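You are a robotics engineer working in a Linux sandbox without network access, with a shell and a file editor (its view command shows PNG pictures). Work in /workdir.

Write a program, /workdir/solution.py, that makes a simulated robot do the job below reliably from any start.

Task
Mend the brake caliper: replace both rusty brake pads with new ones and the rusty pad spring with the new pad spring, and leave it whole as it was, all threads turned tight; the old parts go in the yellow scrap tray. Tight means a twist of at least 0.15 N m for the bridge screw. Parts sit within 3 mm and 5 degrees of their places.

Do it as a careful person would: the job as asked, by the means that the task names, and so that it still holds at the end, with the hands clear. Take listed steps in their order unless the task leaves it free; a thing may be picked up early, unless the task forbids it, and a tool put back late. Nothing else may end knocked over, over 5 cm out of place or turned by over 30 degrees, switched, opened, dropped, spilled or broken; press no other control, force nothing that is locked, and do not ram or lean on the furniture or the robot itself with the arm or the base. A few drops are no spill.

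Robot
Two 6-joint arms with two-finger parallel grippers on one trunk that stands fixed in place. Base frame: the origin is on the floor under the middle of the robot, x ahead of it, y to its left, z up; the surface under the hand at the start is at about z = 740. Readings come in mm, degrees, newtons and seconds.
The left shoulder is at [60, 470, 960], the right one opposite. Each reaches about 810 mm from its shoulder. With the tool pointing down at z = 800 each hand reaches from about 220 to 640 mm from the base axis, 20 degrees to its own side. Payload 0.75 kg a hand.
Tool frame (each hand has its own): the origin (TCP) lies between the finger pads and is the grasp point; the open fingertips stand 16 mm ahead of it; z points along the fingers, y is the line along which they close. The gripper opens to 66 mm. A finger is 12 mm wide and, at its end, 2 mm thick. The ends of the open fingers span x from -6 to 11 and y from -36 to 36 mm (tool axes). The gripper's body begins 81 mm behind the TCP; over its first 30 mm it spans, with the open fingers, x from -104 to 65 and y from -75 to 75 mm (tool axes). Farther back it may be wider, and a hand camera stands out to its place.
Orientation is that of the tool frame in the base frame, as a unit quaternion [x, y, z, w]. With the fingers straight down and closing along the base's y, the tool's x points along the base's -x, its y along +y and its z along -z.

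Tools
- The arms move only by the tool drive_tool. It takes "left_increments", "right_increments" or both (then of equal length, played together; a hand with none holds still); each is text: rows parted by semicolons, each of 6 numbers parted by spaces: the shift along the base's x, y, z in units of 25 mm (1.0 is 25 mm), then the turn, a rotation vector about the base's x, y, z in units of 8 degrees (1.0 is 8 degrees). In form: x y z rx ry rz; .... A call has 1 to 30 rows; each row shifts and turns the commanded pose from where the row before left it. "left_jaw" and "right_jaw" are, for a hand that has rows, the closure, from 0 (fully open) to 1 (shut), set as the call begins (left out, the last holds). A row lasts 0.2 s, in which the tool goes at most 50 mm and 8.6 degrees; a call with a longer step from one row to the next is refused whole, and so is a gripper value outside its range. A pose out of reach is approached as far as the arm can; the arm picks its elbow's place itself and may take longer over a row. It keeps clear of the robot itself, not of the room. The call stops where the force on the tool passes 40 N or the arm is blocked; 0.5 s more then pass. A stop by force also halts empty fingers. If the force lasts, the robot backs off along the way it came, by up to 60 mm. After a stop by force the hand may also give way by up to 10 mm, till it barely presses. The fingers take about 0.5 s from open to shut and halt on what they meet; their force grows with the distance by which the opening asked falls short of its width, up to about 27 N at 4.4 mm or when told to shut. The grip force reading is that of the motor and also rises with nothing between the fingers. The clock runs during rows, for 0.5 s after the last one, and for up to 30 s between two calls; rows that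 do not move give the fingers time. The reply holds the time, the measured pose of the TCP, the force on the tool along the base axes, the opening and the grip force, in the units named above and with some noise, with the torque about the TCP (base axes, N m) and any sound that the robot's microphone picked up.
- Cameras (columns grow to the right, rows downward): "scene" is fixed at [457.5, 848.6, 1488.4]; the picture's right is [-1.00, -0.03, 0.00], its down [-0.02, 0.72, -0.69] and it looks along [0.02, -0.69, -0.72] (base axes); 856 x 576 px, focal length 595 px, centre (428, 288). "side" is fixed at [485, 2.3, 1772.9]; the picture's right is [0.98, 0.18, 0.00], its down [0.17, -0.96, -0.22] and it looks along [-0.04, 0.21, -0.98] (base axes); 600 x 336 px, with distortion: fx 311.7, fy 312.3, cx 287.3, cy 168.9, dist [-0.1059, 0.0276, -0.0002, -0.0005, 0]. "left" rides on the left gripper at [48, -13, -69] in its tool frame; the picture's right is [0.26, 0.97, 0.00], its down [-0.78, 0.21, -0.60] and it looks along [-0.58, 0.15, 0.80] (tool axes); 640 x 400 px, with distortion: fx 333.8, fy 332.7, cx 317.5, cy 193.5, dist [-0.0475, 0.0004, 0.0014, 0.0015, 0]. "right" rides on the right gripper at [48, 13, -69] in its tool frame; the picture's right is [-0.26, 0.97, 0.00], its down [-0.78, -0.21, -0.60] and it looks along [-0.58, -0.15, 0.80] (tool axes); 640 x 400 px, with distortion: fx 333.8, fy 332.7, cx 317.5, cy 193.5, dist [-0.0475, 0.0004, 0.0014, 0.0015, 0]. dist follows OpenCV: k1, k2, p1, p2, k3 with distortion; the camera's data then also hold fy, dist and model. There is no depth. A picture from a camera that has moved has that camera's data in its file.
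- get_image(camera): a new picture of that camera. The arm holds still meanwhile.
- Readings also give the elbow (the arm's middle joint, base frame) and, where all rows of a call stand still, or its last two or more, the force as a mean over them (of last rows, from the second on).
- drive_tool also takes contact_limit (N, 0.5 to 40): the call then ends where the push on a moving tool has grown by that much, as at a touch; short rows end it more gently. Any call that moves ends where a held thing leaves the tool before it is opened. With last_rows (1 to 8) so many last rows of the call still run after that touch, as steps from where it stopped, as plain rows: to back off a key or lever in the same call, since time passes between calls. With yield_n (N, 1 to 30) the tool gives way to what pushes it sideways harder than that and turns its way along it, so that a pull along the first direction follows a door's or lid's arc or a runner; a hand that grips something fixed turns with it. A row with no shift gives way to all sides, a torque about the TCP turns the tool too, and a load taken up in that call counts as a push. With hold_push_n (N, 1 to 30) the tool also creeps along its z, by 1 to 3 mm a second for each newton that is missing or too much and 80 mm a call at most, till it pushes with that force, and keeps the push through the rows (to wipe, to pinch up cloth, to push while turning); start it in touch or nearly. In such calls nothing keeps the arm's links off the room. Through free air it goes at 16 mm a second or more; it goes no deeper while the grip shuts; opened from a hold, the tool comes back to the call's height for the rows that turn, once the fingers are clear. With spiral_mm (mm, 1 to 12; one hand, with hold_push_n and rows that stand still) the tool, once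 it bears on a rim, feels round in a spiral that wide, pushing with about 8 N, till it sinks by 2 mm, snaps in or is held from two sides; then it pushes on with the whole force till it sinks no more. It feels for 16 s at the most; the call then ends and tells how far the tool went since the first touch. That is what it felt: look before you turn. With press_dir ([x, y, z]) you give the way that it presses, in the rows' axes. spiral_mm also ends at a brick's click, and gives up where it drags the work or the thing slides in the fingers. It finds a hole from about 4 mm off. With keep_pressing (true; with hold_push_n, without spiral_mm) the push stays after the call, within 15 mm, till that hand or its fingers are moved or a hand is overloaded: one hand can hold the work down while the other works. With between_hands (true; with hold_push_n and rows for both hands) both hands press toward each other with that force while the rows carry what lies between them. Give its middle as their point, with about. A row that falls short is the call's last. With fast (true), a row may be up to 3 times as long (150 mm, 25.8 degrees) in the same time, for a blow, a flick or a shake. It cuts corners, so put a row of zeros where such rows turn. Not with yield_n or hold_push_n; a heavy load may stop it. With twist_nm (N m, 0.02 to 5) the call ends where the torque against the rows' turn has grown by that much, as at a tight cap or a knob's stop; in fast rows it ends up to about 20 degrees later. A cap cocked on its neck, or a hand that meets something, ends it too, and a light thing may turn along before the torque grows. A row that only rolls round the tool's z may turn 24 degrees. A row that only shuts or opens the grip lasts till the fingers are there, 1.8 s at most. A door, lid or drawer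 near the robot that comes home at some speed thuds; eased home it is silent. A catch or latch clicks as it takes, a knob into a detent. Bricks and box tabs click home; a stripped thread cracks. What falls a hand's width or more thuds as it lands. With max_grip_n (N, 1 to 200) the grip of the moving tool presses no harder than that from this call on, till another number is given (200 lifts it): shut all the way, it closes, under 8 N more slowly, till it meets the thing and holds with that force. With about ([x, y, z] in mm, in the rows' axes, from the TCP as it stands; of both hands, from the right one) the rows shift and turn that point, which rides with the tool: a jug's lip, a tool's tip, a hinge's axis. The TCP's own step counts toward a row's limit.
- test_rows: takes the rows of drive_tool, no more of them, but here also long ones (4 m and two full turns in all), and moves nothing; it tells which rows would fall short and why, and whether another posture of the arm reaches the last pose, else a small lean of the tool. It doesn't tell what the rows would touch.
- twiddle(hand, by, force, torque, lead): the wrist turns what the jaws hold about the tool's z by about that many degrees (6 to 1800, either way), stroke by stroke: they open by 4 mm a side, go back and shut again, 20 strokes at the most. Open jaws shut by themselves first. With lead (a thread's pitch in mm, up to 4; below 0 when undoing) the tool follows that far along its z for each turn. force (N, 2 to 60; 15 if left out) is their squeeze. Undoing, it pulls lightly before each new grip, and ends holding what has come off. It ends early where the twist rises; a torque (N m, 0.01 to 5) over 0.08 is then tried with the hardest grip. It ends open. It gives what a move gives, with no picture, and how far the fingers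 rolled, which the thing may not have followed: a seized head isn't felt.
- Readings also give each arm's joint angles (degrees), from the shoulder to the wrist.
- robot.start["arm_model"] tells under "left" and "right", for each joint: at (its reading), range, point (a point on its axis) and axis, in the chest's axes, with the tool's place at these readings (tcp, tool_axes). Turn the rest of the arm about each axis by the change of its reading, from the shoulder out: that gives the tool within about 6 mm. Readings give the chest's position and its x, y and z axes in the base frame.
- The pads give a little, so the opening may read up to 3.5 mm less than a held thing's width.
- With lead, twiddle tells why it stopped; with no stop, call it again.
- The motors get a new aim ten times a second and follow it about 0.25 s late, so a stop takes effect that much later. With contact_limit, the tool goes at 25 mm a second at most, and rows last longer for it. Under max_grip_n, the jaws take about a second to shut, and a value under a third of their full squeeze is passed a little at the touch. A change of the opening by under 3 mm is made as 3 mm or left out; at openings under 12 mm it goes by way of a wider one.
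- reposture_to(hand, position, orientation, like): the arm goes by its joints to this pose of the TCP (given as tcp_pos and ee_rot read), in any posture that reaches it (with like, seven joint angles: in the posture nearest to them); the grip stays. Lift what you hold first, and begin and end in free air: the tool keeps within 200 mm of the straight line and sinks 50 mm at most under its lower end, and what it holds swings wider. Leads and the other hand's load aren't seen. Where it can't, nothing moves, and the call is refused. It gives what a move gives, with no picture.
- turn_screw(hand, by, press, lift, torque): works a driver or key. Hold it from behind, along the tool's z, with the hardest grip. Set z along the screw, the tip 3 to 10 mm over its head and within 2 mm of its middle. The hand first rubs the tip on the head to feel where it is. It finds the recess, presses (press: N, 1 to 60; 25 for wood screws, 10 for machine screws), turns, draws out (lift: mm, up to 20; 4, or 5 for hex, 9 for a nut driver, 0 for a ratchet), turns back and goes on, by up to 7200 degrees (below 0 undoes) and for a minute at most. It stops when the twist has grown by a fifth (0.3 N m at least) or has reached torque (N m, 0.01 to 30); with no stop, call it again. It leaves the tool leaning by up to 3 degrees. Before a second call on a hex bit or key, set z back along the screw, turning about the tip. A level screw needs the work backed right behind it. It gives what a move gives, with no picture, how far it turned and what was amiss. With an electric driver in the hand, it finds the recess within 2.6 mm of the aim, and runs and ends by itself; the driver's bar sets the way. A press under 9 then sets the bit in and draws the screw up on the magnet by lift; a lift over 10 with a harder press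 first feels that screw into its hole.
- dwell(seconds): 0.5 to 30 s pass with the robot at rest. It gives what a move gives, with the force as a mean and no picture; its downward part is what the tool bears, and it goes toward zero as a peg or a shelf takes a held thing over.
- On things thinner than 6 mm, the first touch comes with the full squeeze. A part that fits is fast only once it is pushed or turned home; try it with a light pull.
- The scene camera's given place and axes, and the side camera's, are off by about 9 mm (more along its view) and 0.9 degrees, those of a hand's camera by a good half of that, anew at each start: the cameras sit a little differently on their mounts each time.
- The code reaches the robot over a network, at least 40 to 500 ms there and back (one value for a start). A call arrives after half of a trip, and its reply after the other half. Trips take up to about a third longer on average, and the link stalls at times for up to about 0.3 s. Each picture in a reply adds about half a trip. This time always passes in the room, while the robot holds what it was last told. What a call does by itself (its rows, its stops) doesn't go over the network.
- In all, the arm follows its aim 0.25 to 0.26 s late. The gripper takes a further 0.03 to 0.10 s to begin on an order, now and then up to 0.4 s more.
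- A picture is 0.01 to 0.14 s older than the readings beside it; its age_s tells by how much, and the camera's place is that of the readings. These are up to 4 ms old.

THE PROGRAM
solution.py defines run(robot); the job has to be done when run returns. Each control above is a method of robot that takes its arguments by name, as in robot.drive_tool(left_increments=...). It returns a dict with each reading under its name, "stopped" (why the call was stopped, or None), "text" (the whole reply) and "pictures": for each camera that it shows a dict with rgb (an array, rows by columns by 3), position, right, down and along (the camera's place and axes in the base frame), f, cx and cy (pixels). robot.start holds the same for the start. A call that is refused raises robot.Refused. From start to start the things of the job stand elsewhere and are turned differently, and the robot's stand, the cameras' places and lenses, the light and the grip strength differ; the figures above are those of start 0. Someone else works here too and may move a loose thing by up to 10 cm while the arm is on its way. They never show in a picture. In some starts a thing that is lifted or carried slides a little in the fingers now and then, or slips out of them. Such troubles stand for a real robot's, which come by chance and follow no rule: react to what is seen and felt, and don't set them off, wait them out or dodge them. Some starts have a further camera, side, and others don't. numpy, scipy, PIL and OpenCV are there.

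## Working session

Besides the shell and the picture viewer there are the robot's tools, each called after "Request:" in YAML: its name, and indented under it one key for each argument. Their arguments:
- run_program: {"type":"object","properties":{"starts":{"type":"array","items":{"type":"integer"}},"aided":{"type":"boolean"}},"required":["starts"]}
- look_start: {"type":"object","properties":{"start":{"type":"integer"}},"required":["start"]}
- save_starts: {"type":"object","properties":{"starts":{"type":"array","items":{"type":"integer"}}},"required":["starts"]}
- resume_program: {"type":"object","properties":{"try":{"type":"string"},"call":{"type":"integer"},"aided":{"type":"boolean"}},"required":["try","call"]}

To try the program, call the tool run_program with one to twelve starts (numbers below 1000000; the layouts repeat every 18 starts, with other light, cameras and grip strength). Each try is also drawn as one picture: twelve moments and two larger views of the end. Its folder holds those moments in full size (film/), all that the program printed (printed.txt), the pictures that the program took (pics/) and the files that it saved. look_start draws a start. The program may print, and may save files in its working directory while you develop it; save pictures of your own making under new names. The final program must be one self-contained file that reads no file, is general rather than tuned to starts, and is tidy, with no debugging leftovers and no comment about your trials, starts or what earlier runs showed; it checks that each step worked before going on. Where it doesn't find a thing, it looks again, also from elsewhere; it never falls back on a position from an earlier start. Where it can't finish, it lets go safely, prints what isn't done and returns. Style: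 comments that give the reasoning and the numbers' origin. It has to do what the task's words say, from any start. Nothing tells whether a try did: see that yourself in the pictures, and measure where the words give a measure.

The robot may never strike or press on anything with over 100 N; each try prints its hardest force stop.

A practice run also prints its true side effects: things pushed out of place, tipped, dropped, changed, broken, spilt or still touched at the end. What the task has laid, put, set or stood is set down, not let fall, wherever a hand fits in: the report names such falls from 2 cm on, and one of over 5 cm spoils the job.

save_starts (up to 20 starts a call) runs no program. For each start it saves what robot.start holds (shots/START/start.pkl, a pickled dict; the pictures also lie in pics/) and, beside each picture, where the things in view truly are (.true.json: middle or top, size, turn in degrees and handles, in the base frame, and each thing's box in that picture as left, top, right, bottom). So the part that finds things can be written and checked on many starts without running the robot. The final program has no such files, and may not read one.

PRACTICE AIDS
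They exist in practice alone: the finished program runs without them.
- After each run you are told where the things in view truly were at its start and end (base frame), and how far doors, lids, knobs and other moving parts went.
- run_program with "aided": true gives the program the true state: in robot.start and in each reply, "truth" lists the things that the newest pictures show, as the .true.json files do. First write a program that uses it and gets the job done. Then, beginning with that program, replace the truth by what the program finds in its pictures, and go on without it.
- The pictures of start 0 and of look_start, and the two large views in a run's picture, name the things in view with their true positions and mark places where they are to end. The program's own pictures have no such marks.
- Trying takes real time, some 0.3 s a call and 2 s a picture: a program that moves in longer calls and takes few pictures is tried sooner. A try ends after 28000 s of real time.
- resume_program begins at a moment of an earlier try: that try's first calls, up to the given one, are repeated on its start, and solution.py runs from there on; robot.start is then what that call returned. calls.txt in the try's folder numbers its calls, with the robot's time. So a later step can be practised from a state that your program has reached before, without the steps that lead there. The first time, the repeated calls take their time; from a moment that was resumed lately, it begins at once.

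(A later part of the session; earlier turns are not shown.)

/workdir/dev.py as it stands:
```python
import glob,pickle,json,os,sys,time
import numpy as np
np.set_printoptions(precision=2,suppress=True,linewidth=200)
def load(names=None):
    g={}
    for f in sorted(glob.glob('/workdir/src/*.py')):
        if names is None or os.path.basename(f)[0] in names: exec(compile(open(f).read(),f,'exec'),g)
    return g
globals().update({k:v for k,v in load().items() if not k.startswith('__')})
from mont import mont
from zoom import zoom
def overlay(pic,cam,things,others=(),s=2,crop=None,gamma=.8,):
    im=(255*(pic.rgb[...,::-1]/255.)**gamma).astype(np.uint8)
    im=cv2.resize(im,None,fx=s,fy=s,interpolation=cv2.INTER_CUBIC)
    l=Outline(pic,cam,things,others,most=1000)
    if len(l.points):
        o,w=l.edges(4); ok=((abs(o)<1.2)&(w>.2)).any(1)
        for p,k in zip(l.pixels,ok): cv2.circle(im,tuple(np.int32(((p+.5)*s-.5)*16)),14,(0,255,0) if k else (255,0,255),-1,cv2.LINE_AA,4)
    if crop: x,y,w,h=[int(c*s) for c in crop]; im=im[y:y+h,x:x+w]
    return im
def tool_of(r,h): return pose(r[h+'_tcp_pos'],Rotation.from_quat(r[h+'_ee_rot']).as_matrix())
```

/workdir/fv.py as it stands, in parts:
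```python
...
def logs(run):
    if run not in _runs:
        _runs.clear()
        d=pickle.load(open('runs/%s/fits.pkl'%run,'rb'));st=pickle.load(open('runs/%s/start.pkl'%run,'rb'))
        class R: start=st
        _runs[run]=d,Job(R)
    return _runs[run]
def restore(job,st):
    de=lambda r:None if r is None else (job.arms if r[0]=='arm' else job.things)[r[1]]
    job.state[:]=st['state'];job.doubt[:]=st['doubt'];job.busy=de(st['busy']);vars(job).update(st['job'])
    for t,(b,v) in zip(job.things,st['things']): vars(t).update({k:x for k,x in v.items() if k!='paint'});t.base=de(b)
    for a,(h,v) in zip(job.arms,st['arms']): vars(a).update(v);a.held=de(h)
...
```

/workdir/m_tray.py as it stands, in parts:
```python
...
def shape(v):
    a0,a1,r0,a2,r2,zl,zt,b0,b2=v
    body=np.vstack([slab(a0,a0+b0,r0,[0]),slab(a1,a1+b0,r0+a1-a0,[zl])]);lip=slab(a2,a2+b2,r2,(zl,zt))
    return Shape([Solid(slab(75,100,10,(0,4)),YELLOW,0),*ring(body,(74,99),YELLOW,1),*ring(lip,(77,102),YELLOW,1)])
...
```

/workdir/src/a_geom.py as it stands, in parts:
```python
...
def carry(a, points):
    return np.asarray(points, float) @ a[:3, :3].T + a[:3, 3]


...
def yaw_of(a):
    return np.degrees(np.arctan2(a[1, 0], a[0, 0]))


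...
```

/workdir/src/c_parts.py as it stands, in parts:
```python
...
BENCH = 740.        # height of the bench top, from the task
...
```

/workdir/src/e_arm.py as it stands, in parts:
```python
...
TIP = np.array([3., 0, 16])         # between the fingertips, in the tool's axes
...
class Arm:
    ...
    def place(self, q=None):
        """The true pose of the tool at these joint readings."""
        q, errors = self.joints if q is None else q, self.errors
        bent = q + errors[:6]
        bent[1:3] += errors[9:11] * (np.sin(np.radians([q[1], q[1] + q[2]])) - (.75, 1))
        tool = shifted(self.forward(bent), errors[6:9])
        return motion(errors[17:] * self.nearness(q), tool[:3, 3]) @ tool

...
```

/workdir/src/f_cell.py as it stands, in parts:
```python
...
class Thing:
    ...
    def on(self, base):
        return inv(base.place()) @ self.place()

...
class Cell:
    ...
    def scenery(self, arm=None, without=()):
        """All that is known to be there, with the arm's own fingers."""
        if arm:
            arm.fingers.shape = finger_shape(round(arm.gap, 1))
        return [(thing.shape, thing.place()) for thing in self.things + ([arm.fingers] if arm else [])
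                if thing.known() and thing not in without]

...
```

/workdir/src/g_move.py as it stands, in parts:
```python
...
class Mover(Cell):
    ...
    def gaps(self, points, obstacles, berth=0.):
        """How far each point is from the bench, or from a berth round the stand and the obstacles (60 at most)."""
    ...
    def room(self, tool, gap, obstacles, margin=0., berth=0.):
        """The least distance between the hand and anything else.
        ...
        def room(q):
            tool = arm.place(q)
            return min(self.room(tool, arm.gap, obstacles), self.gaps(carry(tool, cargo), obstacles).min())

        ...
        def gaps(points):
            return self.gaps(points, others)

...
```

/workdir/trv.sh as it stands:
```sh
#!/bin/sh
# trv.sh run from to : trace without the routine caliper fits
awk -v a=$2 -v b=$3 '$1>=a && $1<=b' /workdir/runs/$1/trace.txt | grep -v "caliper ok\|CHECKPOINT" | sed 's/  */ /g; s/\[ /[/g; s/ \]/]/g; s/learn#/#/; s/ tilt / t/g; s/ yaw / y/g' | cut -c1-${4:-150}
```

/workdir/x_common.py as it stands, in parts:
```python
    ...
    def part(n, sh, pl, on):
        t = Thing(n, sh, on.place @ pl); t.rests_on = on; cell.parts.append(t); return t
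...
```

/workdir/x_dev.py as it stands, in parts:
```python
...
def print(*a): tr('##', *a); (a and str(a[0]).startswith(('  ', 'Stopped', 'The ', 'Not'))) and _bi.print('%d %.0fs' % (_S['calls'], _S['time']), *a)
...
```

```bash
cd /workdir && cat > t_tmp.py <<'E'
from fv import *
np.set_printoptions(precision=1,suppress=True,linewidth=200)
run='045_start38';d,job=logs(run)
v=[v for v in d['drv'] if v['call']==859][0]
f=[f for f in d['fits'] if f['call']<=859][-1];restore(job,f['st']);arm=job.arms[0];part=arm.held;job.floor=BENCH
loc=part.on(arm);print(job.tray.place()[:3,3],yaw_of(job.tray.place()))
ob=job.scenery(without=[part])
for k,q in enumerate(v['aims']):
    if k%4==0:
        T=arm.place(q-v['sag']);pts=carry(T@loc,part.shape.corners);print(k,q,carry(T,TIP),'low %.0f'%(pts[:,2].min()-740),'gap %.0f'%job.gaps(pts,ob).min(),'room %.0f'%job.room(T,27,ob))
E
python3 t_tmp.py; sed -n 1,145p src/c_parts.py
```

```text
[487.3 335.2 740.9] 2.0008489950344868
0 [-11.2  55.8  49.9 -38.7  83.4  86.4] [539.4 244.7 854.7] low 73 gap 23 room 44
4 [-10.8  52.3  51.9 -37.9  84.5  82.8] [533.3 251.5 876.7] low 95 gap 37 room 60
8 [-10.2  50.5  55.5 -36.3  82.1  76.1] [530.  263.7 871.3] low 91 gap 39 room 55
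12 [ -9.5  48.7  59.2 -34.8  79.8  69.4] [525.9 276.1 866. ] low 88 gap 39 room 50
16 [ -8.8  46.9  62.8 -33.3  77.4  62.7] [521.  288.6 860.8] low 85 gap 38 room 46
20 [ -8.1  45.1  66.5 -31.7  75.1  56. ] [515.2 301.3 855.7] low 83 gap 37 room 43
24 [ -7.5  43.3  70.1 -30.2  72.7  49.3] [508.5 313.9 850.7] low 81 gap 38 room 40
28 [ -6.8  41.5  73.8 -28.6  70.4  42.6] [501.1 326.4 845.9] low 80 gap 36 room 40
32 [ -6.1  39.7  77.4 -27.1  68.   35.9] [493.  338.9 841.1] low 79 gap 38 room 42
36 [ -5.4  37.9  81.1 -25.5  65.7  29.2] [484.1 351.2 836.6] low 77 gap 37 room 44
40 [ -4.8  36.1  84.8 -24.   63.3  22.5] [474.6 363.3 832.1] low 76 gap 35 room 48
44 [ -4.1  34.3  88.4 -22.5  61.   15.8] [464.3 375.2 827.9] low 74 gap 33 room 42
48 [ -3.4  32.5  92.1 -20.9  58.6   9.1] [453.5 386.7 823.7] low 71 gap 31 room 39
52 [ -2.8  30.7  95.7 -19.4  56.3   2.4] [442.  397.9 819.8] low 69 gap 28 room 35
56 [ -2.1  28.9  99.4 -17.8  53.9  -4.3] [430.  408.7 815.9] low 67 gap 26 room 32
60 [ -1.4  27.1 103.  -16.3  51.6 -11. ] [417.5 419.1 812.2] low 64 gap 24 room 29
64 [ -0.7  25.3 106.7 -14.7  49.2 -17.7] [404.5 428.9 808.7] low 62 gap 23 room 26
68 [ -0.1  23.5 110.3 -13.2  46.9 -24.4] [391.  438.3 805.2] low 60 gap 20 room 23
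72 [  0.6  21.7 114.  -11.6  44.5 -31.1] [377.2 447.1 801.9] low 57 gap 19 room 22
76 [  1.3  19.9 117.6 -10.1  42.2 -37.8] [362.9 455.3 798.6] low 54 gap 18 room 23
80 [  1.9  18.1 121.3  -8.6  39.8 -44.5] [348.3 462.8 795.5] low 52 gap 24 room 34
84 [  2.6  16.3 125.   -7.   37.4 -51.2] [333.4 469.7 792.4] low 49 gap 35 room 24
88 [  2.8  21.7 125.9  -6.6  32.9 -52.9] [326.3 472.  764. ] low 21 gap 21 room 20

# ---------------------------------------------------------------------------------------------
# The things of the job. Sizes are in mm, measured by fitting these solids to close pictures.
# Fixtures have their origin on the bench under their middle; loose parts as noted.
# ---------------------------------------------------------------------------------------------

BENCH = 740.        # height of the bench top, from the task
DECK = 96.          # the caliper's machined top face, over the bench
SCREW_SPAN = 56.    # each threaded hole lies this far along the caliper from its middle
PAD_SEAT = 18.5     # a seated pad's middle lies this far from the disc's middle plane
PAD_HEIGHT = 76.    # and this high over the bench
SPRING_SEAT = 90.   # the spring lies on the pads' shoulders, between their tabs
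HEAD_SEAT = 112.    # a tight screw's head bears on the bridge at this height
PITCH = 1.25        # M8
SCREW_FREE = 7.7    # a screw that has left its thread stands this much higher
TRAY_FLOOR = 4.

# Paint, then mean and deviation of colour_features() for it.
PAINTS = [(GREY, (-.1, 0, 0), (.3, .04, .07)), (DARK, (-1.3, 0, 0), (.35, .06, .08)),
          (YELLOW, (-.45, .17, -1.1), (.35, .08, .35)), (RED, (-.8, 1.0, -.5), (.3, .3, .2)),
          (RUST, (-1., .35, -.4), (.35, .1, .14)), (BLUE, (-.6, -.55, .85), (.35, .2, .25)),
          (TEAL, (-.85, -.45, .35), (.3, .13, .1)), (GREEN, (-.6, -.7, -.2), (.3, .2, .12))]


def across(points):
    """Lays an upright prism along x: its outline then spans y and z."""
    return points[:, [2, 0, 1]]


@lru_cache(maxsize=200)
def finger_shape(gap):
    """Both fingers at an opening, in the tool's axes: a wedge to the tip, and the bow behind it."""
    y = gap / 2
    wedge = np.vstack([box((-2, 8), (y, y + 1.7), [16]), box((-16.6, 16.1), (y + 4, y + 19.7), [-25])])
    bow = np.vstack([box((-17.5, 17), (y + 4, y + 21), [-23]), box((-22, 20), [y + 38], [-36]),
                     box((-36, 27), (y + 9, y + 42), [-80])])
    return Shape([Solid(points * (1, side, 1), DARK, trust)
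                  for side in (1, -1) for points, trust in ((wedge, 1), (bow, 0))])


@lru_cache(maxsize=70)
def hand_shape(gap):
    """What may touch things: the fingers, their rail, the motor, a camera on either side, the wrist."""
    y = gap / 2
    bow = np.vstack([box((-17.5, 17), (y + 4, y + 21), [-23]), box((-23, 23), (y + 6, y + 38), [-40]),
                     box((-19, 19), (y + 6, y + 42), [-80])])
    rail = np.vstack([box((-21, 21), (-75, 75), (-79, -103)), box((-24, 33), (-25, 25), (-79, -103))])
    housing = np.vstack([box([x], (-22, 22), [z]) for x, z in ((-103, -94), (-113, -117), (-72, -140),
                                                               (-25, -105), (-25, -140))])
    bodies = [bow, bow * (1, -1, 1), rail, box((-30, 30), (-32, 32), (-100, -190)), housing,
              box((36, 66), (-25, 25), (-65, -95)), box((-38, 38), (-38, 38), (-165, -240))]
    return Shape([*finger_shape(gap).solids[::2], *(Solid(points, DARK) for points in bodies)])


def stand_shape():
    """The table that the arms stand on; it is higher than the bench."""
    return Shape([Solid(box((-200, 235), (-700, 700), (0, 150)), DARK, 0)])


def ring(points, halves, paint, trust):
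    """Four solids that make up a convex body with an upright rectangular opening through it."""
    solids = []
    for side in (1, -1):
        for axis, half in enumerate(halves):
            outer = points[side * points[:, axis] > 0]
            inner = outer.copy()
            inner[:, axis] = side * half
            solids.append(Solid(np.vstack([outer, inner]), paint, trust))
    return solids


def caliper_shape():
    """Lengthwise along y. The window for the pads is 52 by 84; four pieces surround it."""
    face = slab(37.9, 67.7, 6.5, (DECK - .4, DECK - .2))
    body = np.vstack([slab(38, 67.8, 6.5, [DECK - .4]), slab(40.7, 70.5, 10, [DECK - 3.2]),
                      slab(41.7, 71.5, 10, (44, DECK - 6)), slab(38.7, 68.5, 10, [39])])
    solids = [Solid(box((-61.7, 61.7), (-103.8, 103.8), (0, 9.7)), TEAL),
              Solid(box((-10.5, 10.5), (-72, 72), (9, 74)), GREY, 0),
              *ring(face, (26, 42), GREY, 1), *ring(body, (26.3, 42.3), RED, .3)]
    for side in (1, -1):
        solids += [Solid(box((side * 26, side * 26.3), (-42, 42), (40, DECK - .4)), DARK, 0),
                   Solid(box((-26, 26), (side * 42, side * 42.3), (40, DECK - .4)), DARK, 0),
                   Solid(np.vstack([box((-10, 10), [side * 60, side * 72], (9, 57)),
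                                    box((-10, 10), [side * 90], (9, 35))]), GREY, 0),
                   Solid(disc(5.5, (DECK - 1, DECK + 4), (0, side * SCREW_SPAN), 3), GREY, 0)]
        for end in (1, -1):
            piston = np.vstack([disc(20.7, (side * 36, side * 52.2), (end * 21, 66), 4),
                                disc(17.7, [side * 55.2], (end * 21, 66), 4)])
            solids += [Solid(across(piston), RED, .2),
                       Solid(across(disc(6.4, (side * 38, side * 50.4), (end * 58, 76), 3)), DARK, .1),
                       Solid(disc(5.3, (9.7, 14), (side * 49.3, end * 91.3), 3), GREY, .3)]
    return Shape(solids)


def rack_shape():
    """The rack of new pads; its two slots run along y."""
    return Shape([Solid(box((-42, 42), (-50, 50), (0, 19.5)), DARK),
                  Solid(box((-42, 42), (-66, 66), (0, 3)), DARK),
                  *(Solid(disc(5.3, (3, 8), (0, y), 3), GREY, .3) for y in (-58, 58))])


def key_shape():
    """The hex key in its block, about the key's shaft; the block runs along +y."""
    handle = np.vstack([slab(37.7, 8.7, 6, (100, 112)), slab(34.7, 4.7, 3, (96, 116))])
    return Shape([Solid(box((-14, 14), (-16, 114), (0, 34.5)), GREY, 0),
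                  Solid(box((-14, 14), (-32, 130), (0, 8)), GREY, 0),
                  Solid(disc(3.2, (34, 90), count=3), DARK), Solid(handle, GREEN),
                  Solid(disc(6, (83.5, 98), count=3), GREEN, .2),
                  *(Solid(disc(4.6, (34.4, 34.6), (0, y)), DARK) for y in (62, 98))])


def tray_shape():
    """Lengthwise along y; its wall ends in a wider lip."""
    wall = np.vstack([slab(83, 108, 10, [0]), slab(84, 109, 11, [36])])
    return Shape([Solid(slab(75, 100, 10, (0, TRAY_FLOOR)), YELLOW, 0), *ring(wall, (74, 99), YELLOW, 1),
                  *ring(slab(88, 113, 17, (36, 40)), (77, 102), YELLOW, 1)])


def pad_shape(plate):
    """Origin in the middle of its 14 x 82 x 64 box; the lining faces +x, the tab is on top."""
    return Shape([Solid(across(slab(41, 22.9, 4.2, (-7, -2.3), (0, -9.1), 4)), plate),
                  Solid(across(slab(13.9, 15.9, 4.5, (-7, -2.3), (0, 15.9), 4)), plate),
                  Solid(across(slab(38.5, 22, 4, (-2.3, 6.8), (0, -9), 4)), DIM, .15)])


def bridge_shape():
    """Origin between its feet, level with their soles; lengthwise along y."""
    bar = np.vstack([slab(13.05, 69.2, 13, (9, 15), count=7), slab(12, 68.2, 12, (8, 16), count=7)])
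    return Shape([Solid(bar, YELLOW),
                  *(Solid(disc(11.9, (0, 8.5), (0, y)), YELLOW) for y in (-SCREW_SPAN, SCREW_SPAN))])


def screw_shape():
    """Origin under the head, 13 wide and 8 high; the M8 shank reaches 25 down from there."""
    return Shape([Solid(np.vstack([disc(6.5, (0, 7.5)), disc(5.9, [8.1])]), DARK),
                  Solid(disc(3.5, (-25, 0), count=4), DARK, .5)])


def spring_shape(paint):
    """Origin under its middle. A bent sheet: two flat wings along y and a hump between them."""
    solids = [Solid(box((-19, 19), (-8.2, 8.2), (11.8, 12.6)), paint)]
    for side in (1, -1):
        wall = np.vstack([box((-19, 19), (9.9, 10.7), [0]), box((-19, 19), (7.4, 8.2), [12.6])])
        solids += [Solid(points * (1, side, 1), paint) for points in (wall, box((-19, 19), (10.6, 40), (0, .8)))]
    return Shape(solids)
```

```bash
cd /workdir && ./trv.sh 045_start36 655 1050 160 | head -80; python3 wv.py 045_start36:0 045_start36:1 2>&1 | tail
```

```text
 656 1269 #161 p121 l new pad ok 92/0.98 d 0.4/0.9 at [-17.9 0.2 76.4] y-0 t1 ERR [0.1 1.2 0.4] y-0 t0
 658 1274 #162 p122 l new pad ok 84/0.95 d 0.8/0.2 at [-17.8 -0.1 75.8] y0 t1 ERR [0.2 0.9 -0.2] y0 t0
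 658 1274 ## fit the new spring
 658 1274 pick new spring left w 20 x0.0 lean 15 [-56. 68. 46. 5. 49. -12.] at [-57.8 -176.4 7.] y132 t0 ERR [0.2 0.6 1.] y1 t0
 661 1280 #163 p123 l new spring ok 145/0.97 d 0.8/0.2 at [-57.5 -176.8 7.] y132 t0 ERR [0.5 0.2 1.] y1 t0
 664 1282 #164 p124 l new spring ok 158/0.94 d 0.3/0.1 at [-57.5 -176.8 7.1] y132 t0 ERR [0.5 0.2 1.1] y1 t0
 667 1285 settle True 2 [0.2 -1.2 0.9 0.4 0.4 0.4]
 668 1285 #165 p125 l new spring ok 147/0.94 d 0.2/0.1 at [-57.4 -176.8 7.1] y131 t0 ERR [0.6 0.2 1.1] y0 t0
 670 1288 settle True 1 [0.2 0.8 -0.1 0.2 0. 0.2]
 671 1290 shut 19.8 force 33
 672 1292 settle True 0 [-0. -1.5 2. -0.4 -0.4 -0.]
 673 1292 #166 p126 l new spring ok 150/0.90 d 0.4/0.5 at [-56.8 -175.2 35.6] y131 t1 ERR [0.2 0.8 0.6] y0 t0
 675 1302 INJECT at [-20.3 9.1 195.5] y-179 t1 ERR [36.7 185.1 160.5] y50 t0
 677 1304 ## the new spring let go; trying again
 677 1304 whereabouts new spring [452.4 158.1 928.3]
 689 1329 wit#1 [471. 173.2 846.8] up [0.4 -0.7 -0.6]
 691 1341 #167 p130 l new spring NO 25/0.43 d 0.0/0.0 at [1.4 27.8 103.8] y-2 t126 ERR [-3.6 18.8 3.8] y-13 t119
 693 1345 #168 p131 l new spring NO 29/0.43 d 0.0/0.0 at [1.4 27.8 103.8] y-2 t126 ERR [-3.6 18.8 3.8] y-13 t119
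 702 1368 whereabouts new spring [454. -252. 750.]
 716 1395 wit#2 [341.9 -145.6 769.2] up [-0.9 0.4 0.1]
 720 1411 #169 p138 r new spring NO 14/0.23 d 0.0/0.0 at [-137.8 -294.5 30.5] y-104 t87 ERR [-142.8 -303.5 -69.5] y65 t119
 723 1417 #170 p139 r new spring NO 27/0.25 d 0.0/0.0 at [-137.8 -294.5 30.5] y-104 t87 ERR [-142.8 -303.5 -69.5] y65 t119
 726 1428 whereabouts new spring [762. 144. 750.]
 741 1457 wit#3
 752 1486 whereabouts new spring [694. 272. 750.]
 768 1526 wit#4 [734.2 471.4 776.9] up [-0.7 0.7 -0.1] [661.1 208.1 779.3] up [0.5 -0.9 0.]
 770 1538 #171 p151 l new spring NO 52/0.44 d 0.0/0.0 at [258.6 321.4 36.4] y-104 t93 ERR [253.6 312.4 -63.6] y65 t119
 772 1543 #172 p152 l new spring NO 69/0.63 d 0.0/0.0 at [258.6 321.4 36.4] y-104 t93 ERR [253.6 312.4 -63.6] y65 t119
 775 1549 #173 p153 l new spring NO 26/0.25 d 0.0/0.0 at [195.9 55. 39.6] y-108 t87 ERR [190.9 46. -60.4] y61 t119
 777 1553 #174 p154 l new spring NO 28/0.23 d 0.0/0.0 at [195.9 55. 39.6] y-108 t87 ERR [190.9 46. -60.4] y61 t119
 805 1630 whereabouts new spring [742. 312. 750.]
 818 1655 wit#5 [733. 468.7 779.9] up [0.7 -0.7 0.] [688.8 215.3 747.4] up [-0.1 -0. 1.]
 820 1669 #175 p166 l new spring NO 23/0.20 d 0.0/0.0 at [257.2 318.4 39.8] y75 t90 ERR [252.2 309.4 -60.2] y64 t119
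 822 1673 #176 p167 l new spring NO 70/0.65 d 0.0/0.0 at [257.2 318.4 39.8] y75 t90 ERR [252.2 309.4 -60.2] y64 t119
 825 1679 #177 p168 l new spring NO 61/0.43 d 0.0/0.0 at [216.7 63.8 13.6] y166 t8 ERR [211.7 54.8 -86.4] y-25 t119
 827 1683 #178 p169 l new spring NO 70/0.48 d 0.0/0.0 at [216.7 63.8 13.6] y166 t8 ERR [211.7 54.8 -86.4] y-25 t119
 827 1683 located False None False 
 827 1683 find new spring
 836 1706 #179 p172 l new spring NO 39/0.39 d 0.0/0.0 at [308.3 359.9 6.] y148 t0 ERR [303.3 350.9 -94.] y-43 t119
 843 1724 #180 p174 l new spring NO 43/0.39 d 0.0/0.0 at [321.5 336.7 6.] y131 t0 ERR [316.5 327.7 -94.] y-60 t119
 850 1744 #181 p176 l new spring NO 29/0.27 d 0.0/0.0 at [311.5 12.1 5.9] y137 t0 ERR [306.5 3.1 -94.1] y-54 t119
 855 1754 found False False False
 855 1754 ## the new spring is nowhere to be seen; trying again
 855 1754 whereabouts new spring [452.4 158.1 928.3]
 867 1776 wit#6 [472.5 162.6 841.6] up [-0.5 0.3 -0.8] [250.9 223.5 830.3] up [-0.8 -0.2 -0.5]
 869 1788 #182 p182 l new spring NO 54/0.54 d 0.0/0.0 at [4. 14.2 97.] y179 t148 ERR [-1. 5.2 -3.] y-12 t119
 871 1792 #183 p183 l new spring NO 52/0.54 d 0.0/0.0 at [4. 14.2 97.] y179 t148 ERR [-1. 5.2 -3.] y-12 t119
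 875 1802 #184 p184 l new spring NO 16/0.12 d 0.0/0.0 at [-225.2 76.3 88.6] y9 t120 ERR [-230.2 67.3 -11.4] y-2 t119
 877 1806 #185 p185 l new spring NO 7/0.06 d 0.0/0.0 at [-225.2 76.3 88.6] y9 t120 ERR [-230.2 67.3 -11.4] y-2 t119
 903 1868 whereabouts new spring [698. 264. 750.]
 920 1910 wit#7 [733.4 471.4 777.4] up [-0.7 0.7 -0.1] [683.3 213. 781.7] up [-0.1 -1. -0.]
 923 1926 #186 p197 l new spring NO 47/0.39 d 0.0/0.0 at [257.8 321.4 36.8] y-103 t94 ERR [252.8 312.4 -63.2] y66 t119
 925 1930 #187 p198 l new spring NO 69/0.62 d 0.0/0.0 at [257.8 321.4 36.8] y-103 t94 ERR [252.8 312.4 -63.2] y66 t119
 928 1936 #188 p199 l new spring NO 49/0.43 d 0.0/0.0 at [206.2 63.6 41.6] y70 t90 ERR [201.2 54.6 -58.4] y59 t119
 930 1940 #189 p200 l new spring NO 69/0.61 d 0.0/0.0 at [206.2 63.6 41.6] y70 t90 ERR [201.2 54.6 -58.4] y59 t119
 930 1940 whereabouts new spring [762. 248. 750.]
 943 1962 wit#8 [694.8 217. 749.2] up [-0.1 0. 1.] [764.4 140.4 763.] up [-0.6 0.4 -0.7]
 945 1973 #190 p204 l new spring NO 50/0.34 d 0.0/0.0 at [222.9 65.6 15.4] y165 t7 ERR [217.9 56.6 -84.6] y-26 t119
 947 1977 #191 p205 l new spring NO 72/0.50 d 0.0/0.0 at [222.9 65.6 15.4] y165 t7 ERR [217.9 56.6 -84.6] y-26 t119
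 950 1982 #192 p206 l new spring NO 19/0.24 d 0.0/0.0 at [288.2 -10.9 18.3] y-56 t134 ERR [283.2 -19.9 -81.7] y-67 t119
 952 1986 #193 p207 l new spring NO 20/0.22 d 0.0/0.0 at [288.2 -10.9 18.3] y-56 t134 ERR [283.2 -19.9 -81.7] y-67 t119
 957 1995 whereabouts new spring [846. 184. 750.]
 957 1995 wit#9
 981 2064 whereabouts new spring [754. 300. 750.]
 994 2089 wit#10 [736.4 461.5 777.3] up [-0.7 0.7 0.] [791.5 105.8 760.5] up [0.4 0.2 -0.9]
 996 2102 #194 p219 l new spring NO 31/0.25 d 0.0/0.0 at [260.5 310.9 37.3] y-102 t89 ERR [255.5 301.9 -62.7] y67 t119
 998 2106 #195 p220 l new spring NO 72/0.67 d 0.0/0.0 at [260.5 310.9 37.3] y-102 t89 ERR [255.5 301.9 -62.7] y67 t119
1001 2112 #196 p221 l new spring NO 51/0.44 d 0.0/0.0 at [321.5 -48.4 14.4] y-17 t154 ERR [316.5 -57.4 -85.6] y-28 t119
1003 2116 #197 p222 l new spring NO 14/0.13 d 0.0/0.0 at [321.5 -48.4 14.4] y-17 t154 ERR [316.5 -57.4 -85.6] y-28 t119
1003 2116 located False None False 
1003 2116 find new spring
1013 2141 #198 p225 l new spring NO 36/0.36 d 0.0/0.0 at [311.9 348.3 6.] y149 t0 ERR [306.9 339.3 -94.] y-42 t119
1020 2159 #199 p227 l new spring NO 46/0.41 d 0.0/0.0 at [326.1 325.4 6.] y134 t0 ERR [321.1 316.4 -94.] y-57 t119
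1027 2179 #200 p229 l new spring NO 21/0.15 d 0.0/0.0 at [338.8 0.5 5.8] y152 t0 ERR [333.8 -8.5 -94.2] y-39 t119
1032 2189 found False False False
1032 2189 ## the new spring is nowhere to be seen; trying again
1032 2189 whereabouts new spring [452.4 158.1 928.3]
1044 2211 wit#11 [470.9 158.1 842.1] up [0.8 -0.2 -0.6] [251.6 224.5 832.7] up [-0.8 -0.2 -0.5]
1046 2223 #201 p235 l new spring ok 70/0.64 d 1.0/6.4 at [4.9 8.7 98.7] y-14 t127 ERR [-0.1 -0.3 -1.3] y-25 t119
1048 2227 #202 p236 l new spring ok 73/0.62 d 2.0/0.6 at [4.7 9.3 100.4] y-14 t127 ERR [-0.3 0.3 0.4] y-25 t119
045_start36:0 1s true ([489.0, 147.0, 851.0], 26) clusters [[485.0, 135.0, 856.0]] found [([485.0, 149.0, 854.0], [-0.19, 0.06, 0.98])]
045_start36:1 6s true ([480.0, 159.0, 840.0], 119) clusters [[470.0, 176.0, 826.0], [260.0, 236.0, 856.0], [260.0, 74.0, 850.0]] found [([479.0, 163.0, 830.0], [-0.43, 0.22, -0.88]), ([244.0, 226.0, 831.0], [0.93, 0.25, -0.28])]
```

```bash
cd /workdir && cat src/d_see.py
```

```text
# ---------------------------------------------------------------------------------------------
# Pictures, and fitting shapes to them.
# ---------------------------------------------------------------------------------------------

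def camera_pose(data):
    axes = np.array([data["right"], data["down"], data["along"]], float).T
    return pose(data["position"], Rotation.from_matrix(axes).as_matrix())


def on_plane(camera, rays, height):
    """Where sight lines meet a level plane."""
    rays = rays @ camera[:3, :3].T
    return camera[:3, 3] + rays * (height - camera[2, 3]) / np.minimum(rays[..., 2:], -1e-3)


def over_bench(points):
    return (points[..., 0] > 250) & (points[..., 0] < 850) & (abs(points[..., 1]) < 680)


class Lens:
    def __init__(self, data):
        self.size = np.array(np.shape(data["rgb"])[1::-1])
        self.focal = np.array([data["f"], data.get("fy", data["f"])], float)
        self.centre = np.array([data["cx"], data["cy"]], float)
        self.dist = np.array(data.get("dist", np.zeros(5)), float)

    def _bend(self, flat):
        k1, k2, p1, p2, k3 = self.dist
        x, y = flat[..., 0], flat[..., 1]
        r2 = np.minimum(x * x + y * y, 2.2)
        gain = 1 + r2 * (k1 + r2 * (k2 + r2 * k3))
        return np.stack([x * gain + 2 * p1 * x * y + p2 * (r2 + 2 * x * x),
                         y * gain + 2 * p2 * x * y + p1 * (r2 + 2 * y * y)], -1)

    def pixels(self, points):
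        """Where points given in the camera's own axes show."""
        flat = points[..., :2] / np.maximum(points[..., 2:], 5.)
        return self._bend(np.clip(flat, -4, 4)) * self.focal + self.centre

    def rays(self, pixels):
        """Sight lines through pixels, in the camera's own axes and of depth 1."""
        aim = (np.asarray(pixels, float) - self.centre) / self.focal
        flat = aim.copy()
        for _ in range(5):
            flat += aim - self._bend(flat)
        return np.concatenate([flat, np.ones_like(flat[..., :1])], -1)

    def shows(self, pixels, margin=3):
        return ((pixels >= margin) & (pixels <= self.size - 1 - margin)).all(-1)


class Picture(Lens):
    """A picture, and for each paint a map of how likely each pixel is to show it."""

    def __init__(self, data, cast=None):
        super().__init__(data)
        self.rgb, self.given, self.lens = np.asarray(data["rgb"], np.float32), camera_pose(data), Lens(data)
        self.grid = np.stack(np.meshgrid(np.arange(2, self.size[0], 4), np.arange(2, self.size[1], 4)), -1)
        self.cast = cast
        features = self._colour_features()
        odds = np.zeros((STEEL + 1, *self.rgb.shape[:2]), np.float32)
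        for paint, mean, deviation in PAINTS:
            miss = (((features - np.float32(mean)) / np.float32(deviation)) ** 2).sum(2)
            odds[paint] = (1 + miss / 6) ** -4.5 / np.prod(deviation)
        self.paint = odds / odds.sum(0)
        # A lining is as grey as the bench, only dimmer, by 0.35 to 1 in log brightness.
        self.paint[DIM] = self.paint[[GREY, DARK]].sum(0) * np.clip((.5 - abs(features[..., 0] + .68)) / .14, 0, 1)
        # Bright steel shines from dark grey to white, but always about 0.09 bluer than the bench.
        tint = cv2.GaussianBlur(features[..., 2], (0, 0), .9)
        self.paint[STEEL] = self.paint[GREY] * np.clip(np.minimum(tint - .03, .24 - tint) / .035, 0, 1)

    def _colour_features(self):
        """Log brightness, red-green and blue-yellow, all relative to the bench's grey."""
        logs = np.log(self.rgb[2::4, 2::4] + 10)
        light = logs.mean(2)
        grey = (np.ptp(logs, axis=2) < .33) & (light >= np.percentile(light, 95) - .45)
        if self.cast is None:
            bench = grey & over_bench(on_plane(self.given, self.rays(self.grid), BENCH))
            self.cast = np.median((logs - light[..., None])[bench], axis=0) if bench.any() else np.zeros(3)
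        white = self.cast + (np.median(light[grey]) if grey.sum() > 100 else np.log(180))
        logs = np.log(cv2.GaussianBlur(self.rgb, (0, 0), .7) + 10) - np.float32(white - .05)
        red, green, blue = np.moveaxis(logs, 2, 0)
        return np.dstack([(red + green + blue) / 3, red - green, blue - (red + green) / 2])

    def uncovered(self, camera, things):
        """For every fourth pixel, whether none of the things shows there."""
        depth = first_hit(camera, self.rays(self.grid.reshape(-1, 2)), things)[0]
        return np.isinf(depth).reshape(self.grid.shape[:2])


def sample(image, pixels):
    pixels = pixels.astype(np.float32)
    return cv2.remap(image, pixels[..., 0], pixels[..., 1], cv2.INTER_LINEAR,
                     borderMode=cv2.BORDER_REPLICATE)


def first_hit(camera, rays, things):
    """Depth and paint of the nearest thing along sight lines; the bench counts as grey."""
    depth, paint = np.full(len(rays), np.inf), np.full(len(rays), GREY)
    for shape, place in things:
        local = inv(place) @ camera
        turned_rays = rays @ local[:3, :3].T
        off = norm(np.cross(unit(turned_rays), shape.middle - local[:3, 3]), axis=1)
        near = np.flatnonzero(off < shape.radius)
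        if len(near):
            reach, colour = shape.hit(local[:3, 3], turned_rays[near])
            paint[near] = np.where(reach < depth[near], colour, paint[near])
            depth[near] = np.minimum(depth[near], reach)
    return depth, paint


class Outline:
    """The points where some things' silhouettes should part two paints in a picture."""

    def __init__(self, picture, camera, things, others=(), margin=3, most=420, side=2.5):
        parts = []
        for shape, place in things:
            facing = shape.planes @ np.r_[carry(inv(place), camera[:3, 3]), 1] > 0
            rim = facing[shape.faces[:, 0]] != facing[shape.faces[:, 1]]
            outward = shape.planes[shape.faces[rim], :3].sum(1)
            parts.append((carry(place, shape.spots[rim]), shape.steps[rim] @ place[:3, :3].T,
                          outward @ place[:3, :3].T, shape.spot_paint[rim], shape.trust[rim]))
        points, steps, outward, paint, trust = (np.concatenate(x) for x in zip(*parts))
        view = inv(camera)
        local = carry(view, points)
        pixels = picture.pixels(local)
        along = picture.pixels(carry(view, points + .1 * steps)) - pixels
        length = 10 * norm(along, axis=1) * picture.shows(pixels, margin) * (local[:, 2] > 15)
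        # One point for about every 3 px of outline, so that near and far edges count alike.
        marks = np.cumsum(length) // max(3., length.sum() / (2 * most))
        keep = np.flatnonzero(np.diff(marks, prepend=0) > 0)
        points, outward, paint, trust, local, pixels, along = (
            x[keep] for x in (points, outward, paint, trust, local, pixels, along))
        normals = unit(along[:, ::-1] * (1, -1))
        out = picture.pixels(carry(view, points + .01 * outward)) - pixels
        normals *= np.where((out * normals).sum(1) < 0, -1, 1)[:, None]
        probes = np.vstack([pixels + k * normals for k in (-.5, -side, .7, side)])
        depth, seen = first_hit(camera, picture.rays(probes), [*things, *others])
        depth, seen = depth.reshape(4, -1), seen.reshape(4, -1)
        keep = ((depth[0] > local[:, 2] - 2.5) & (seen[0] == paint) & (seen[1] == paint)
                & (seen[2] == seen[3]) & (seen[3] != paint))
        self.points, self.pixels, self.normals = points[keep], pixels[keep], normals[keep]
        self.inner, self.outer, self.trust = paint[keep], seen[3][keep], trust[keep]
        self.picture, self.view = picture, view

    def slopes(self, about):
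        """Pixels of travel of each point for each of the six numbers of a change."""
        moved = [carry(self.view @ motion(.01 * change, about), self.points) for change in np.eye(6)]
        return np.moveaxis(self.picture.pixels(np.array(moved)) - self.pixels, 0, 2) * 100

    def edges(self, reach):
        """Along each normal: offsets of colour steps, and how well each suits the two paints."""
        offsets = np.arange(-reach - 3, reach + 3.1, .5)
        line = self.pixels[:, None] + offsets[:, None] * self.normals[:, None]
        along = self.normals[:, None, ::-1] * (1, -1)
        colours = sum(sample(self.picture.rgb, line + k * along) for k in (-1, 0, 1)) / 3
        lead = np.zeros(line.shape[:2])
        for paint in set(self.inner) | set(self.outer):
            sign = 1. * (self.inner == paint) - .5 * (self.outer == paint)
            lead += sign[:, None] * sample(self.picture.paint[paint], line)
        count = len(offsets) - 12
        suits = sum(lead[:, k:k + count] - lead[:, 12 - k:12 - k + count] for k in (0, 1, 2, 3)) / 4
        slope = sum(colours[:, 6 + k:6 + k + count] - colours[:, 6 - k:6 - k + count] for k in (1, 2))
        slope = norm(slope, axis=2)
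        # Steel loses its tint at a grazing view, so there any sharp step from a grey counts too.
        grey = sample(self.picture.paint[GREY], line)[:, 2:2 + count] * (self.inner == STEEL)[:, None]
        suits = np.maximum(suits, grey * np.clip((slope - 12) / 50, 0, .5))
        before, here, after = slope[:, :-2], slope[:, 1:-1], slope[:, 2:]
        peak = (here > before) & (here >= after) & self.picture.shows(line[:, 7:-7], 2)
        fine = .25 * (before - after) / np.minimum(before - 2 * here + after, -1e-6)
        worth = np.clip(suits[:, 1:-1], 0, 1) * (here / slope.max(1, keepdims=True).clip(12)) ** .5
        return offsets[7:-7] + np.clip(fine, -.25, .25), peak * worth


class Fit:
    """A fitted motion of the things (base frame), its covariance and how much outline agreed.

    `ends` is the share in the direction where it is least: a bar's sides agree even if it has slid."""

    def __init__(self, step, covariance=None, count=0, share=0., ends=0.):
        self.step, self.covariance, self.count, self.share, self.ends = step, covariance, count, share, ends

    def good(self, count, share, ends=0.):
        return self.count >= count and self.share >= share and self.ends >= ends


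def contrast(line, paints, free, pixels, side):
    """For trial places of an outline's points: how well they part their paints, summed."""
    score, valid = 0, True
    for sign in (-1, 1):
        x, y = np.moveaxis(np.rint(pixels + sign * side * line.normals).astype(int), -1, 0)
        valid &= free[(y // 4 + 1).clip(0, free.shape[0] - 1), (x // 4 + 1).clip(0, free.shape[1] - 1)]
        x, y = x.clip(0, paints.shape[2] - 1), y.clip(0, paints.shape[1] - 1)
        score = score - sign * (paints[line.inner, y, x] - .5 * paints[line.outer, y, x])
    return (score * valid).sum(-1)


def blurred(paints, blur):
    return np.array([cv2.GaussianBlur(paint, (0, 0), blur) for paint in paints])


def rough_search(picture, camera, things, others, covariance, about):
    """A change within the covariance under which the outline parts the right paints best."""
    line = Outline(picture, camera, things, margin=-70, most=200, side=4)
    if len(line.points) < 10:
        return np.zeros(6)
    free, chance = np.pad(picture.uncovered(camera, others), 1), np.random.default_rng(0)
    slopes, root = line.slopes(about), np.linalg.cholesky(covariance)
    mean, scatter = np.zeros(6), 1.3 * np.eye(6)
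    for blur, counts in ((4, (3000, 1000)), (2.5, (600, 600)), (1.5, (400, 400))):
        paints = blurred(picture.paint, blur)
        for count in counts:
            draws = mean + chance.standard_normal((count, 6)) @ scatter.T
            pixels = line.pixels + np.tensordot(draws @ root.T, slopes, (1, 2))
            score = contrast(line, paints, free, pixels, blur + 1) - .4 * (draws ** 2).sum(1)
            best = draws[np.argsort(-score)[:25]]
            mean = best[:10].mean(0)
            scatter = np.linalg.cholesky(np.cov(best.T) + .1 * scatter @ scatter.T)
    return root @ best[0]


def fit(picture, camera, things, others, covariance, about, search=False):
    """Moves `things` as one, within the covariance (about a point), onto their outline."""
    stiffness, change = np.linalg.inv(covariance), np.zeros(6)
    if search:
        change = rough_search(picture, camera, things, others, covariance, about)
    for reach, widths in ((12, (6, 5, 4, 3, 2.5)), (6, (3, 2.2, 1.6, 1.2)), (4, (1.2, .9, .7, .7))):
        step = motion(change, about)
        line = Outline(picture, camera, [(shape, step @ place) for shape, place in things], others)
        if len(line.points) < 8:
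            return Fit(np.eye(4))
        offsets, worth = line.edges(reach)
        slopes = (line.normals[:, :, None] * line.slopes(about + change[:3])).sum(1)
        more = np.zeros(6)
        for width in widths:
            miss = offsets - (slopes @ more)[:, None]
            odds = worth * np.exp(-.5 * (miss / width) ** 2)
            total = odds.sum(1)
            aim = (odds * offsets).sum(1) / (total + 1e-9)
            # Neighbouring points share their errors: about eight of them count as one.
            weight = line.trust * total / (total + .12) / (8 * (.7 * width) ** 2)
            known = stiffness + slopes.T @ (weight[:, None] * slopes)
            more = np.linalg.solve(known, slopes.T @ (weight * aim) - stiffness @ change)
        change = change + more
    agreed = ((abs(offsets - (slopes @ more)[:, None]) < 1.2) & (worth > .2)).any(1)
    angles = np.radians(np.arange(0, 180, 15))
    facing = line.trust * (np.c_[np.cos(angles), np.sin(angles)] @ line.normals.T) ** 4
    return Fit(motion(change, about), np.linalg.inv(known), int(agreed.sum()),
               float(np.average(agreed, weights=line.trust)), ((facing @ agreed + 1) / (facing.sum(1) + 1)).min())


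def patches(picture, camera, paint, height, size, free):
    """Points on a level plane where a paint gathers over about `size` mm, the strongest first."""
    points = np.stack(np.meshgrid(np.arange(250, 850, 4.), np.arange(-680, 680, 4.), [height]), -1)[:, :, 0]
    local = carry(inv(camera), points)
    pixels = picture.pixels(local)
    shown = picture.paint[paint] * cv2.resize(np.float32(free), tuple(picture.size))
    seen = sample(cv2.GaussianBlur(shown, (0, 0), 1), pixels) * picture.shows(pixels) * (local[..., 2] > 30)
    gathered = cv2.GaussianBlur(np.float32(seen), (0, 0), size / 12)
    peaks = (gathered == cv2.dilate(gathered, np.ones((9, 9)))) & (gathered > max(.04, .2 * gathered.max()))
    return points[peaks][np.argsort(-gathered[peaks])]


def hunt(picture, camera, shape, paint, rests, others):
    """Places on the bench where the shape, in one of its resting poses, fits; the best first."""
    free = picture.uncovered(camera, others)
    marked = np.vstack([solid.points for solid in shape.solids if solid.paint == paint])
    size = np.ptp(marked, axis=0).prod() ** (1 / 3)
    steps = np.linspace(-1, 1, 15) * (8 + .3 * size)
    shifts = np.array([[x, y] for x in steps for y in steps])
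    height = carry(rests[0], marked.mean(0))[2]
    paints, trials = blurred(picture.paint, 1.5), []
    for point in patches(picture, camera, paint, height, size, free)[:6]:
        for rest in rests:
            place = shifted(rest, (point - carry(rest, marked.mean(0))) * (1, 1, 0))
            line = Outline(picture, camera, [(shape, place)], margin=-40, most=100, side=2)
            if len(line.points) >= 12:
                pixels = line.pixels + np.tensordot(shifts, line.slopes(point)[..., :2], (1, 2))
                score = contrast(line, paints, np.pad(free, 1), pixels, 2.5) / (len(line.points) + 10)
                trials.append((score.max(), shifted(place, np.r_[shifts[score.argmax()], 0])))
    found = []
    for _, place in sorted(trials, key=lambda trial: -trial[0])[:4]:
        about = carry(place, shape.middle)
        result = fit(picture, camera, [(shape, place)], others, spread((6, 6, 4), (1, 1, 8)), about)
        if result.good(14, .6):
            found.append((result.share - 3 / result.count, result.step @ place))
    return sorted(found, key=lambda entry: -entry[0])


class Witness:
    """What a picture says about a fallen part: by how much each pixel suits each paint better
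    than it suits the things known to lie there."""

    def __init__(self, picture, camera, others):
        self.picture, self.camera, self.others = picture, camera, others
        self.depth, behind = (each.reshape(picture.grid.shape[:2]).repeat(4, 0).repeat(4, 1)
                              for each in first_hit(camera, picture.rays(picture.grid.reshape(-1, 2)), others))
        paints = picture.paint.copy()
        # Shadows on the bench look like lining; steel may glare, and does not always show its tint.
        glare = np.clip((picture.rgb.min(2) - 235) / 12, 0, 1)
        paints[STEEL] = np.maximum(paints[STEEL], glare)
        paints[GREY] *= 1 - np.maximum(paints[STEEL], .6 * paints[DIM])
        paints[STEEL] = (picture.paint[GREY] + paints[STEEL]) / 2
        self.gain = blurred(paints - np.take_along_axis(paints, behind[None], 0), 1.2)

    def says(self, points, paint):
        """The gain where these points show, and whether they do."""
        local = carry(inv(self.camera), points)
        pixels = self.picture.pixels(local)
        x, y = np.moveaxis(np.int32(pixels + .5).clip(0, self.picture.size - 1), -1, 0)
        shown = self.picture.shows(pixels) & (local[..., 2] > 30) & (local[..., 2] < self.depth[y, x] + 3)
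        return self.gain[paint, y, x] * shown, shown


def lattice(*axes):
    return np.stack(np.meshgrid(*axes, indexing="ij"), -1)


def clusters(witnesses, paint, near, gaps):
    """Points around `near`, on or just over something, where the pictures agree on a paint."""
    span = np.arange(-210, 211, 6.)
    points = lattice(near[0] + span, near[1] + span, BENCH + np.arange(2, 170, 6.))
    gains, shown = zip(*(witness.says(points, paint) for witness in witnesses))
    ranked = np.sort(np.where(shown, gains, 1).clip(0), axis=0)
    agreed = (.85 * ranked[0] + .15 * ranked[-len(ranked) // 2] * (np.sum(shown, axis=0) > 2))
    agreed *= (np.sum(shown, axis=0) >= min(2, len(witnesses))) & over_bench(points)
    agreed[agreed > .02] *= gaps(points[agreed > .02]) < 35
    mass = ndimage.gaussian_filter(agreed, 2) / (1 + (norm((points - near)[..., :2], axis=-1) / 200) ** 2)
    peaks = (mass == ndimage.maximum_filter(mass, 11)) & (mass > max(.01, .2 * mass.max()))
    return points[peaks][np.argsort(-mass[peaks])]


def presence(witnesses, shape, paint, place):
    """How clearly a shape's paint shows at a place: about 0.7 if it is there, under 0.2 if not."""
    skin, normals, paints = shape.skin(1500)
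    sums = np.array([0., 5.])
    for witness in witnesses:
        facing = normals @ place[:3, :3].T @ unit(witness.camera[:3, 3] - place[:3, 3])
        sums += np.array(witness.says(carry(place, skin), paints)) @ (facing.clip(0) * (paints == paint))
    return sums[0] / sums[1]


def likeliest(witnesses, shape, point, gaps):
    """The poses near a point in which the shape covers most of what looks like it, with their scores.

    Many random attitudes are improved side by side. `gaps` tells how far points are from other
    things; the shape can neither lie in those nor float over them."""
    skin, normals, paints = shape.skin(450)
    span, chance = np.arange(-75, 76, 3.), np.random.default_rng(0)
    room = np.array([gaps(sheet.reshape(-1, 3)).reshape(len(span), -1) for sheet in point + lattice(span, span, span)])
    sunk = (-1.5 - room).clip(0, 10)
    aloft = (span - np.maximum.accumulate(np.where(room < 0, span, -100), axis=2) - 4.5).clip(0, 15)

    def scores(turns, middles, every):
        points = (skin[::every] - shape.middle) @ turns.transpose(0, 2, 1) + middles[:, None]
        cells = tuple(np.moveaxis(np.int32((points - point - span[0]) / 3 + .5).clip(0, len(span) - 1), -1, 0))
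        total = -.3 * sunk[cells].mean(1) - .006 * aloft[cells].min(1)
        for witness in witnesses:
            facing = (unit(witness.camera[:3, 3] - middles)[:, None] @ turns @ normals[::every].T)[:, 0]
            total += (witness.says(points, paints[::every])[0] * facing.clip(0)).mean(1)
        return total

    def improved(turns, middles, sizes, every):
        for size in sizes:
            steps = size * chance.standard_normal((len(turns), 24, 6)) * chance.random((len(turns), 24, 1))
            steps[:, 0] = 0
            turns = (turn(2 * steps[..., 3:].reshape(-1, 3)).reshape(-1, 24, 3, 3) @ turns[:, None]).reshape(-1, 3, 3)
            middles = (middles[:, None] + steps[..., :3]).reshape(-1, 3)
            score = scores(turns, middles, every)
            best = score.reshape(-1, 24).argmax(1) + np.arange(0, len(score), 24)
            turns, middles = turns[best], middles[best]
        order = np.argsort(-score[best])
        return turns[order], middles[order], score[best][order]

    turns, middles = Rotation.random(4000, 0).as_matrix(), point + 9 * chance.standard_normal((4000, 3))
    best = np.argsort(-scores(turns, middles, 4))[:90]
    turns, middles, _ = improved(turns[best], middles[best], (12, 12, 10, 8, 8, 6, 6, 4), 4)
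    # The parts look much alike when turned over, so the best few are tried each way round.
    flips = np.array([np.eye(3), rot_x(180), rot_y(180), rot_z(180)])
    origins = (middles - turns @ shape.middle)[:7].repeat(4, 0)
    turns = (turns[:7, None] @ flips).reshape(-1, 3, 3)
    turns, middles, _ = improved(turns, origins + turns @ shape.middle, (10, 10, 8, 6, 6, 4, 4, 3, 3), 2)
    alike = np.einsum("aij,bij->ab", turns, turns) > 1 + 2 * np.cos(np.radians(25))
    best = np.flatnonzero(~np.tril(alike, -1).any(1))[:6]
    turns, middles, score = improved(turns[best], middles[best], (4, 4, 3, 3, 2, 2, 2, 1.5, 1.5, 1, 1), 1)
    return [(score[k], pose(middles[k] - turns[k] @ shape.middle, turns[k]))
            for k in range(len(score)) if score[k] > .75 * score[0]]
```

```bash
cd /workdir && python3 fv.py 045_start36:201 045_start36:202 045_start36:182 045_start36:167; ./trv.sh 045_start36 1044 1100 160 | head; tail -5 runs/045_start36/printed.txt
```

```text
1044 2211 wit#11 [470.9 158.1 842.1] up [0.8 -0.2 -0.6] [251.6 224.5 832.7] up [-0.8 -0.2 -0.5]
1046 2223 #201 p235 l new spring ok 70/0.64 d 1.0/6.4 at [4.9 8.7 98.7] y-14 t127 ERR [-0.1 -0.3 -1.3] y-25 t119
1048 2227 #202 p236 l new spring ok 73/0.62 d 2.0/0.6 at [4.7 9.3 100.4] y-14 t127 ERR [-0.3 0.3 0.4] y-25 t119
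1048 2227 located True caliper [0.7 -0.3 -0.6] at [4.7 9.3 100.4] y-14 t127 ERR [-0.3 0.3 0.4] y-25 t119
1048 2227 ## no hand can put the new spring on the bench; trying again
1048 2227 ## no hand can put the new spring on the bench; trying again
1048 2227 ## no hand can put the new spring on the bench; trying again
1048 2227 ## no hand can put the new spring on the bench; trying again
1048 2227 ## no hand can put the new spring on the bench; trying again
1048 2227 ## no hand can put the new spring on the bench; trying again
1048 2227s   no hand can put the new spring on the bench; trying again
1048 2227s   no hand can put the new spring on the bench; trying again
1048 2227s   no hand can put the new spring on the bench; trying again
1048 2227s Stopped, since no hand can put the new spring on the bench. Not done: fit the new spring; put the bridge back.
calls 1051 pics 236 sim 2246s real 909s cpu 157s
```

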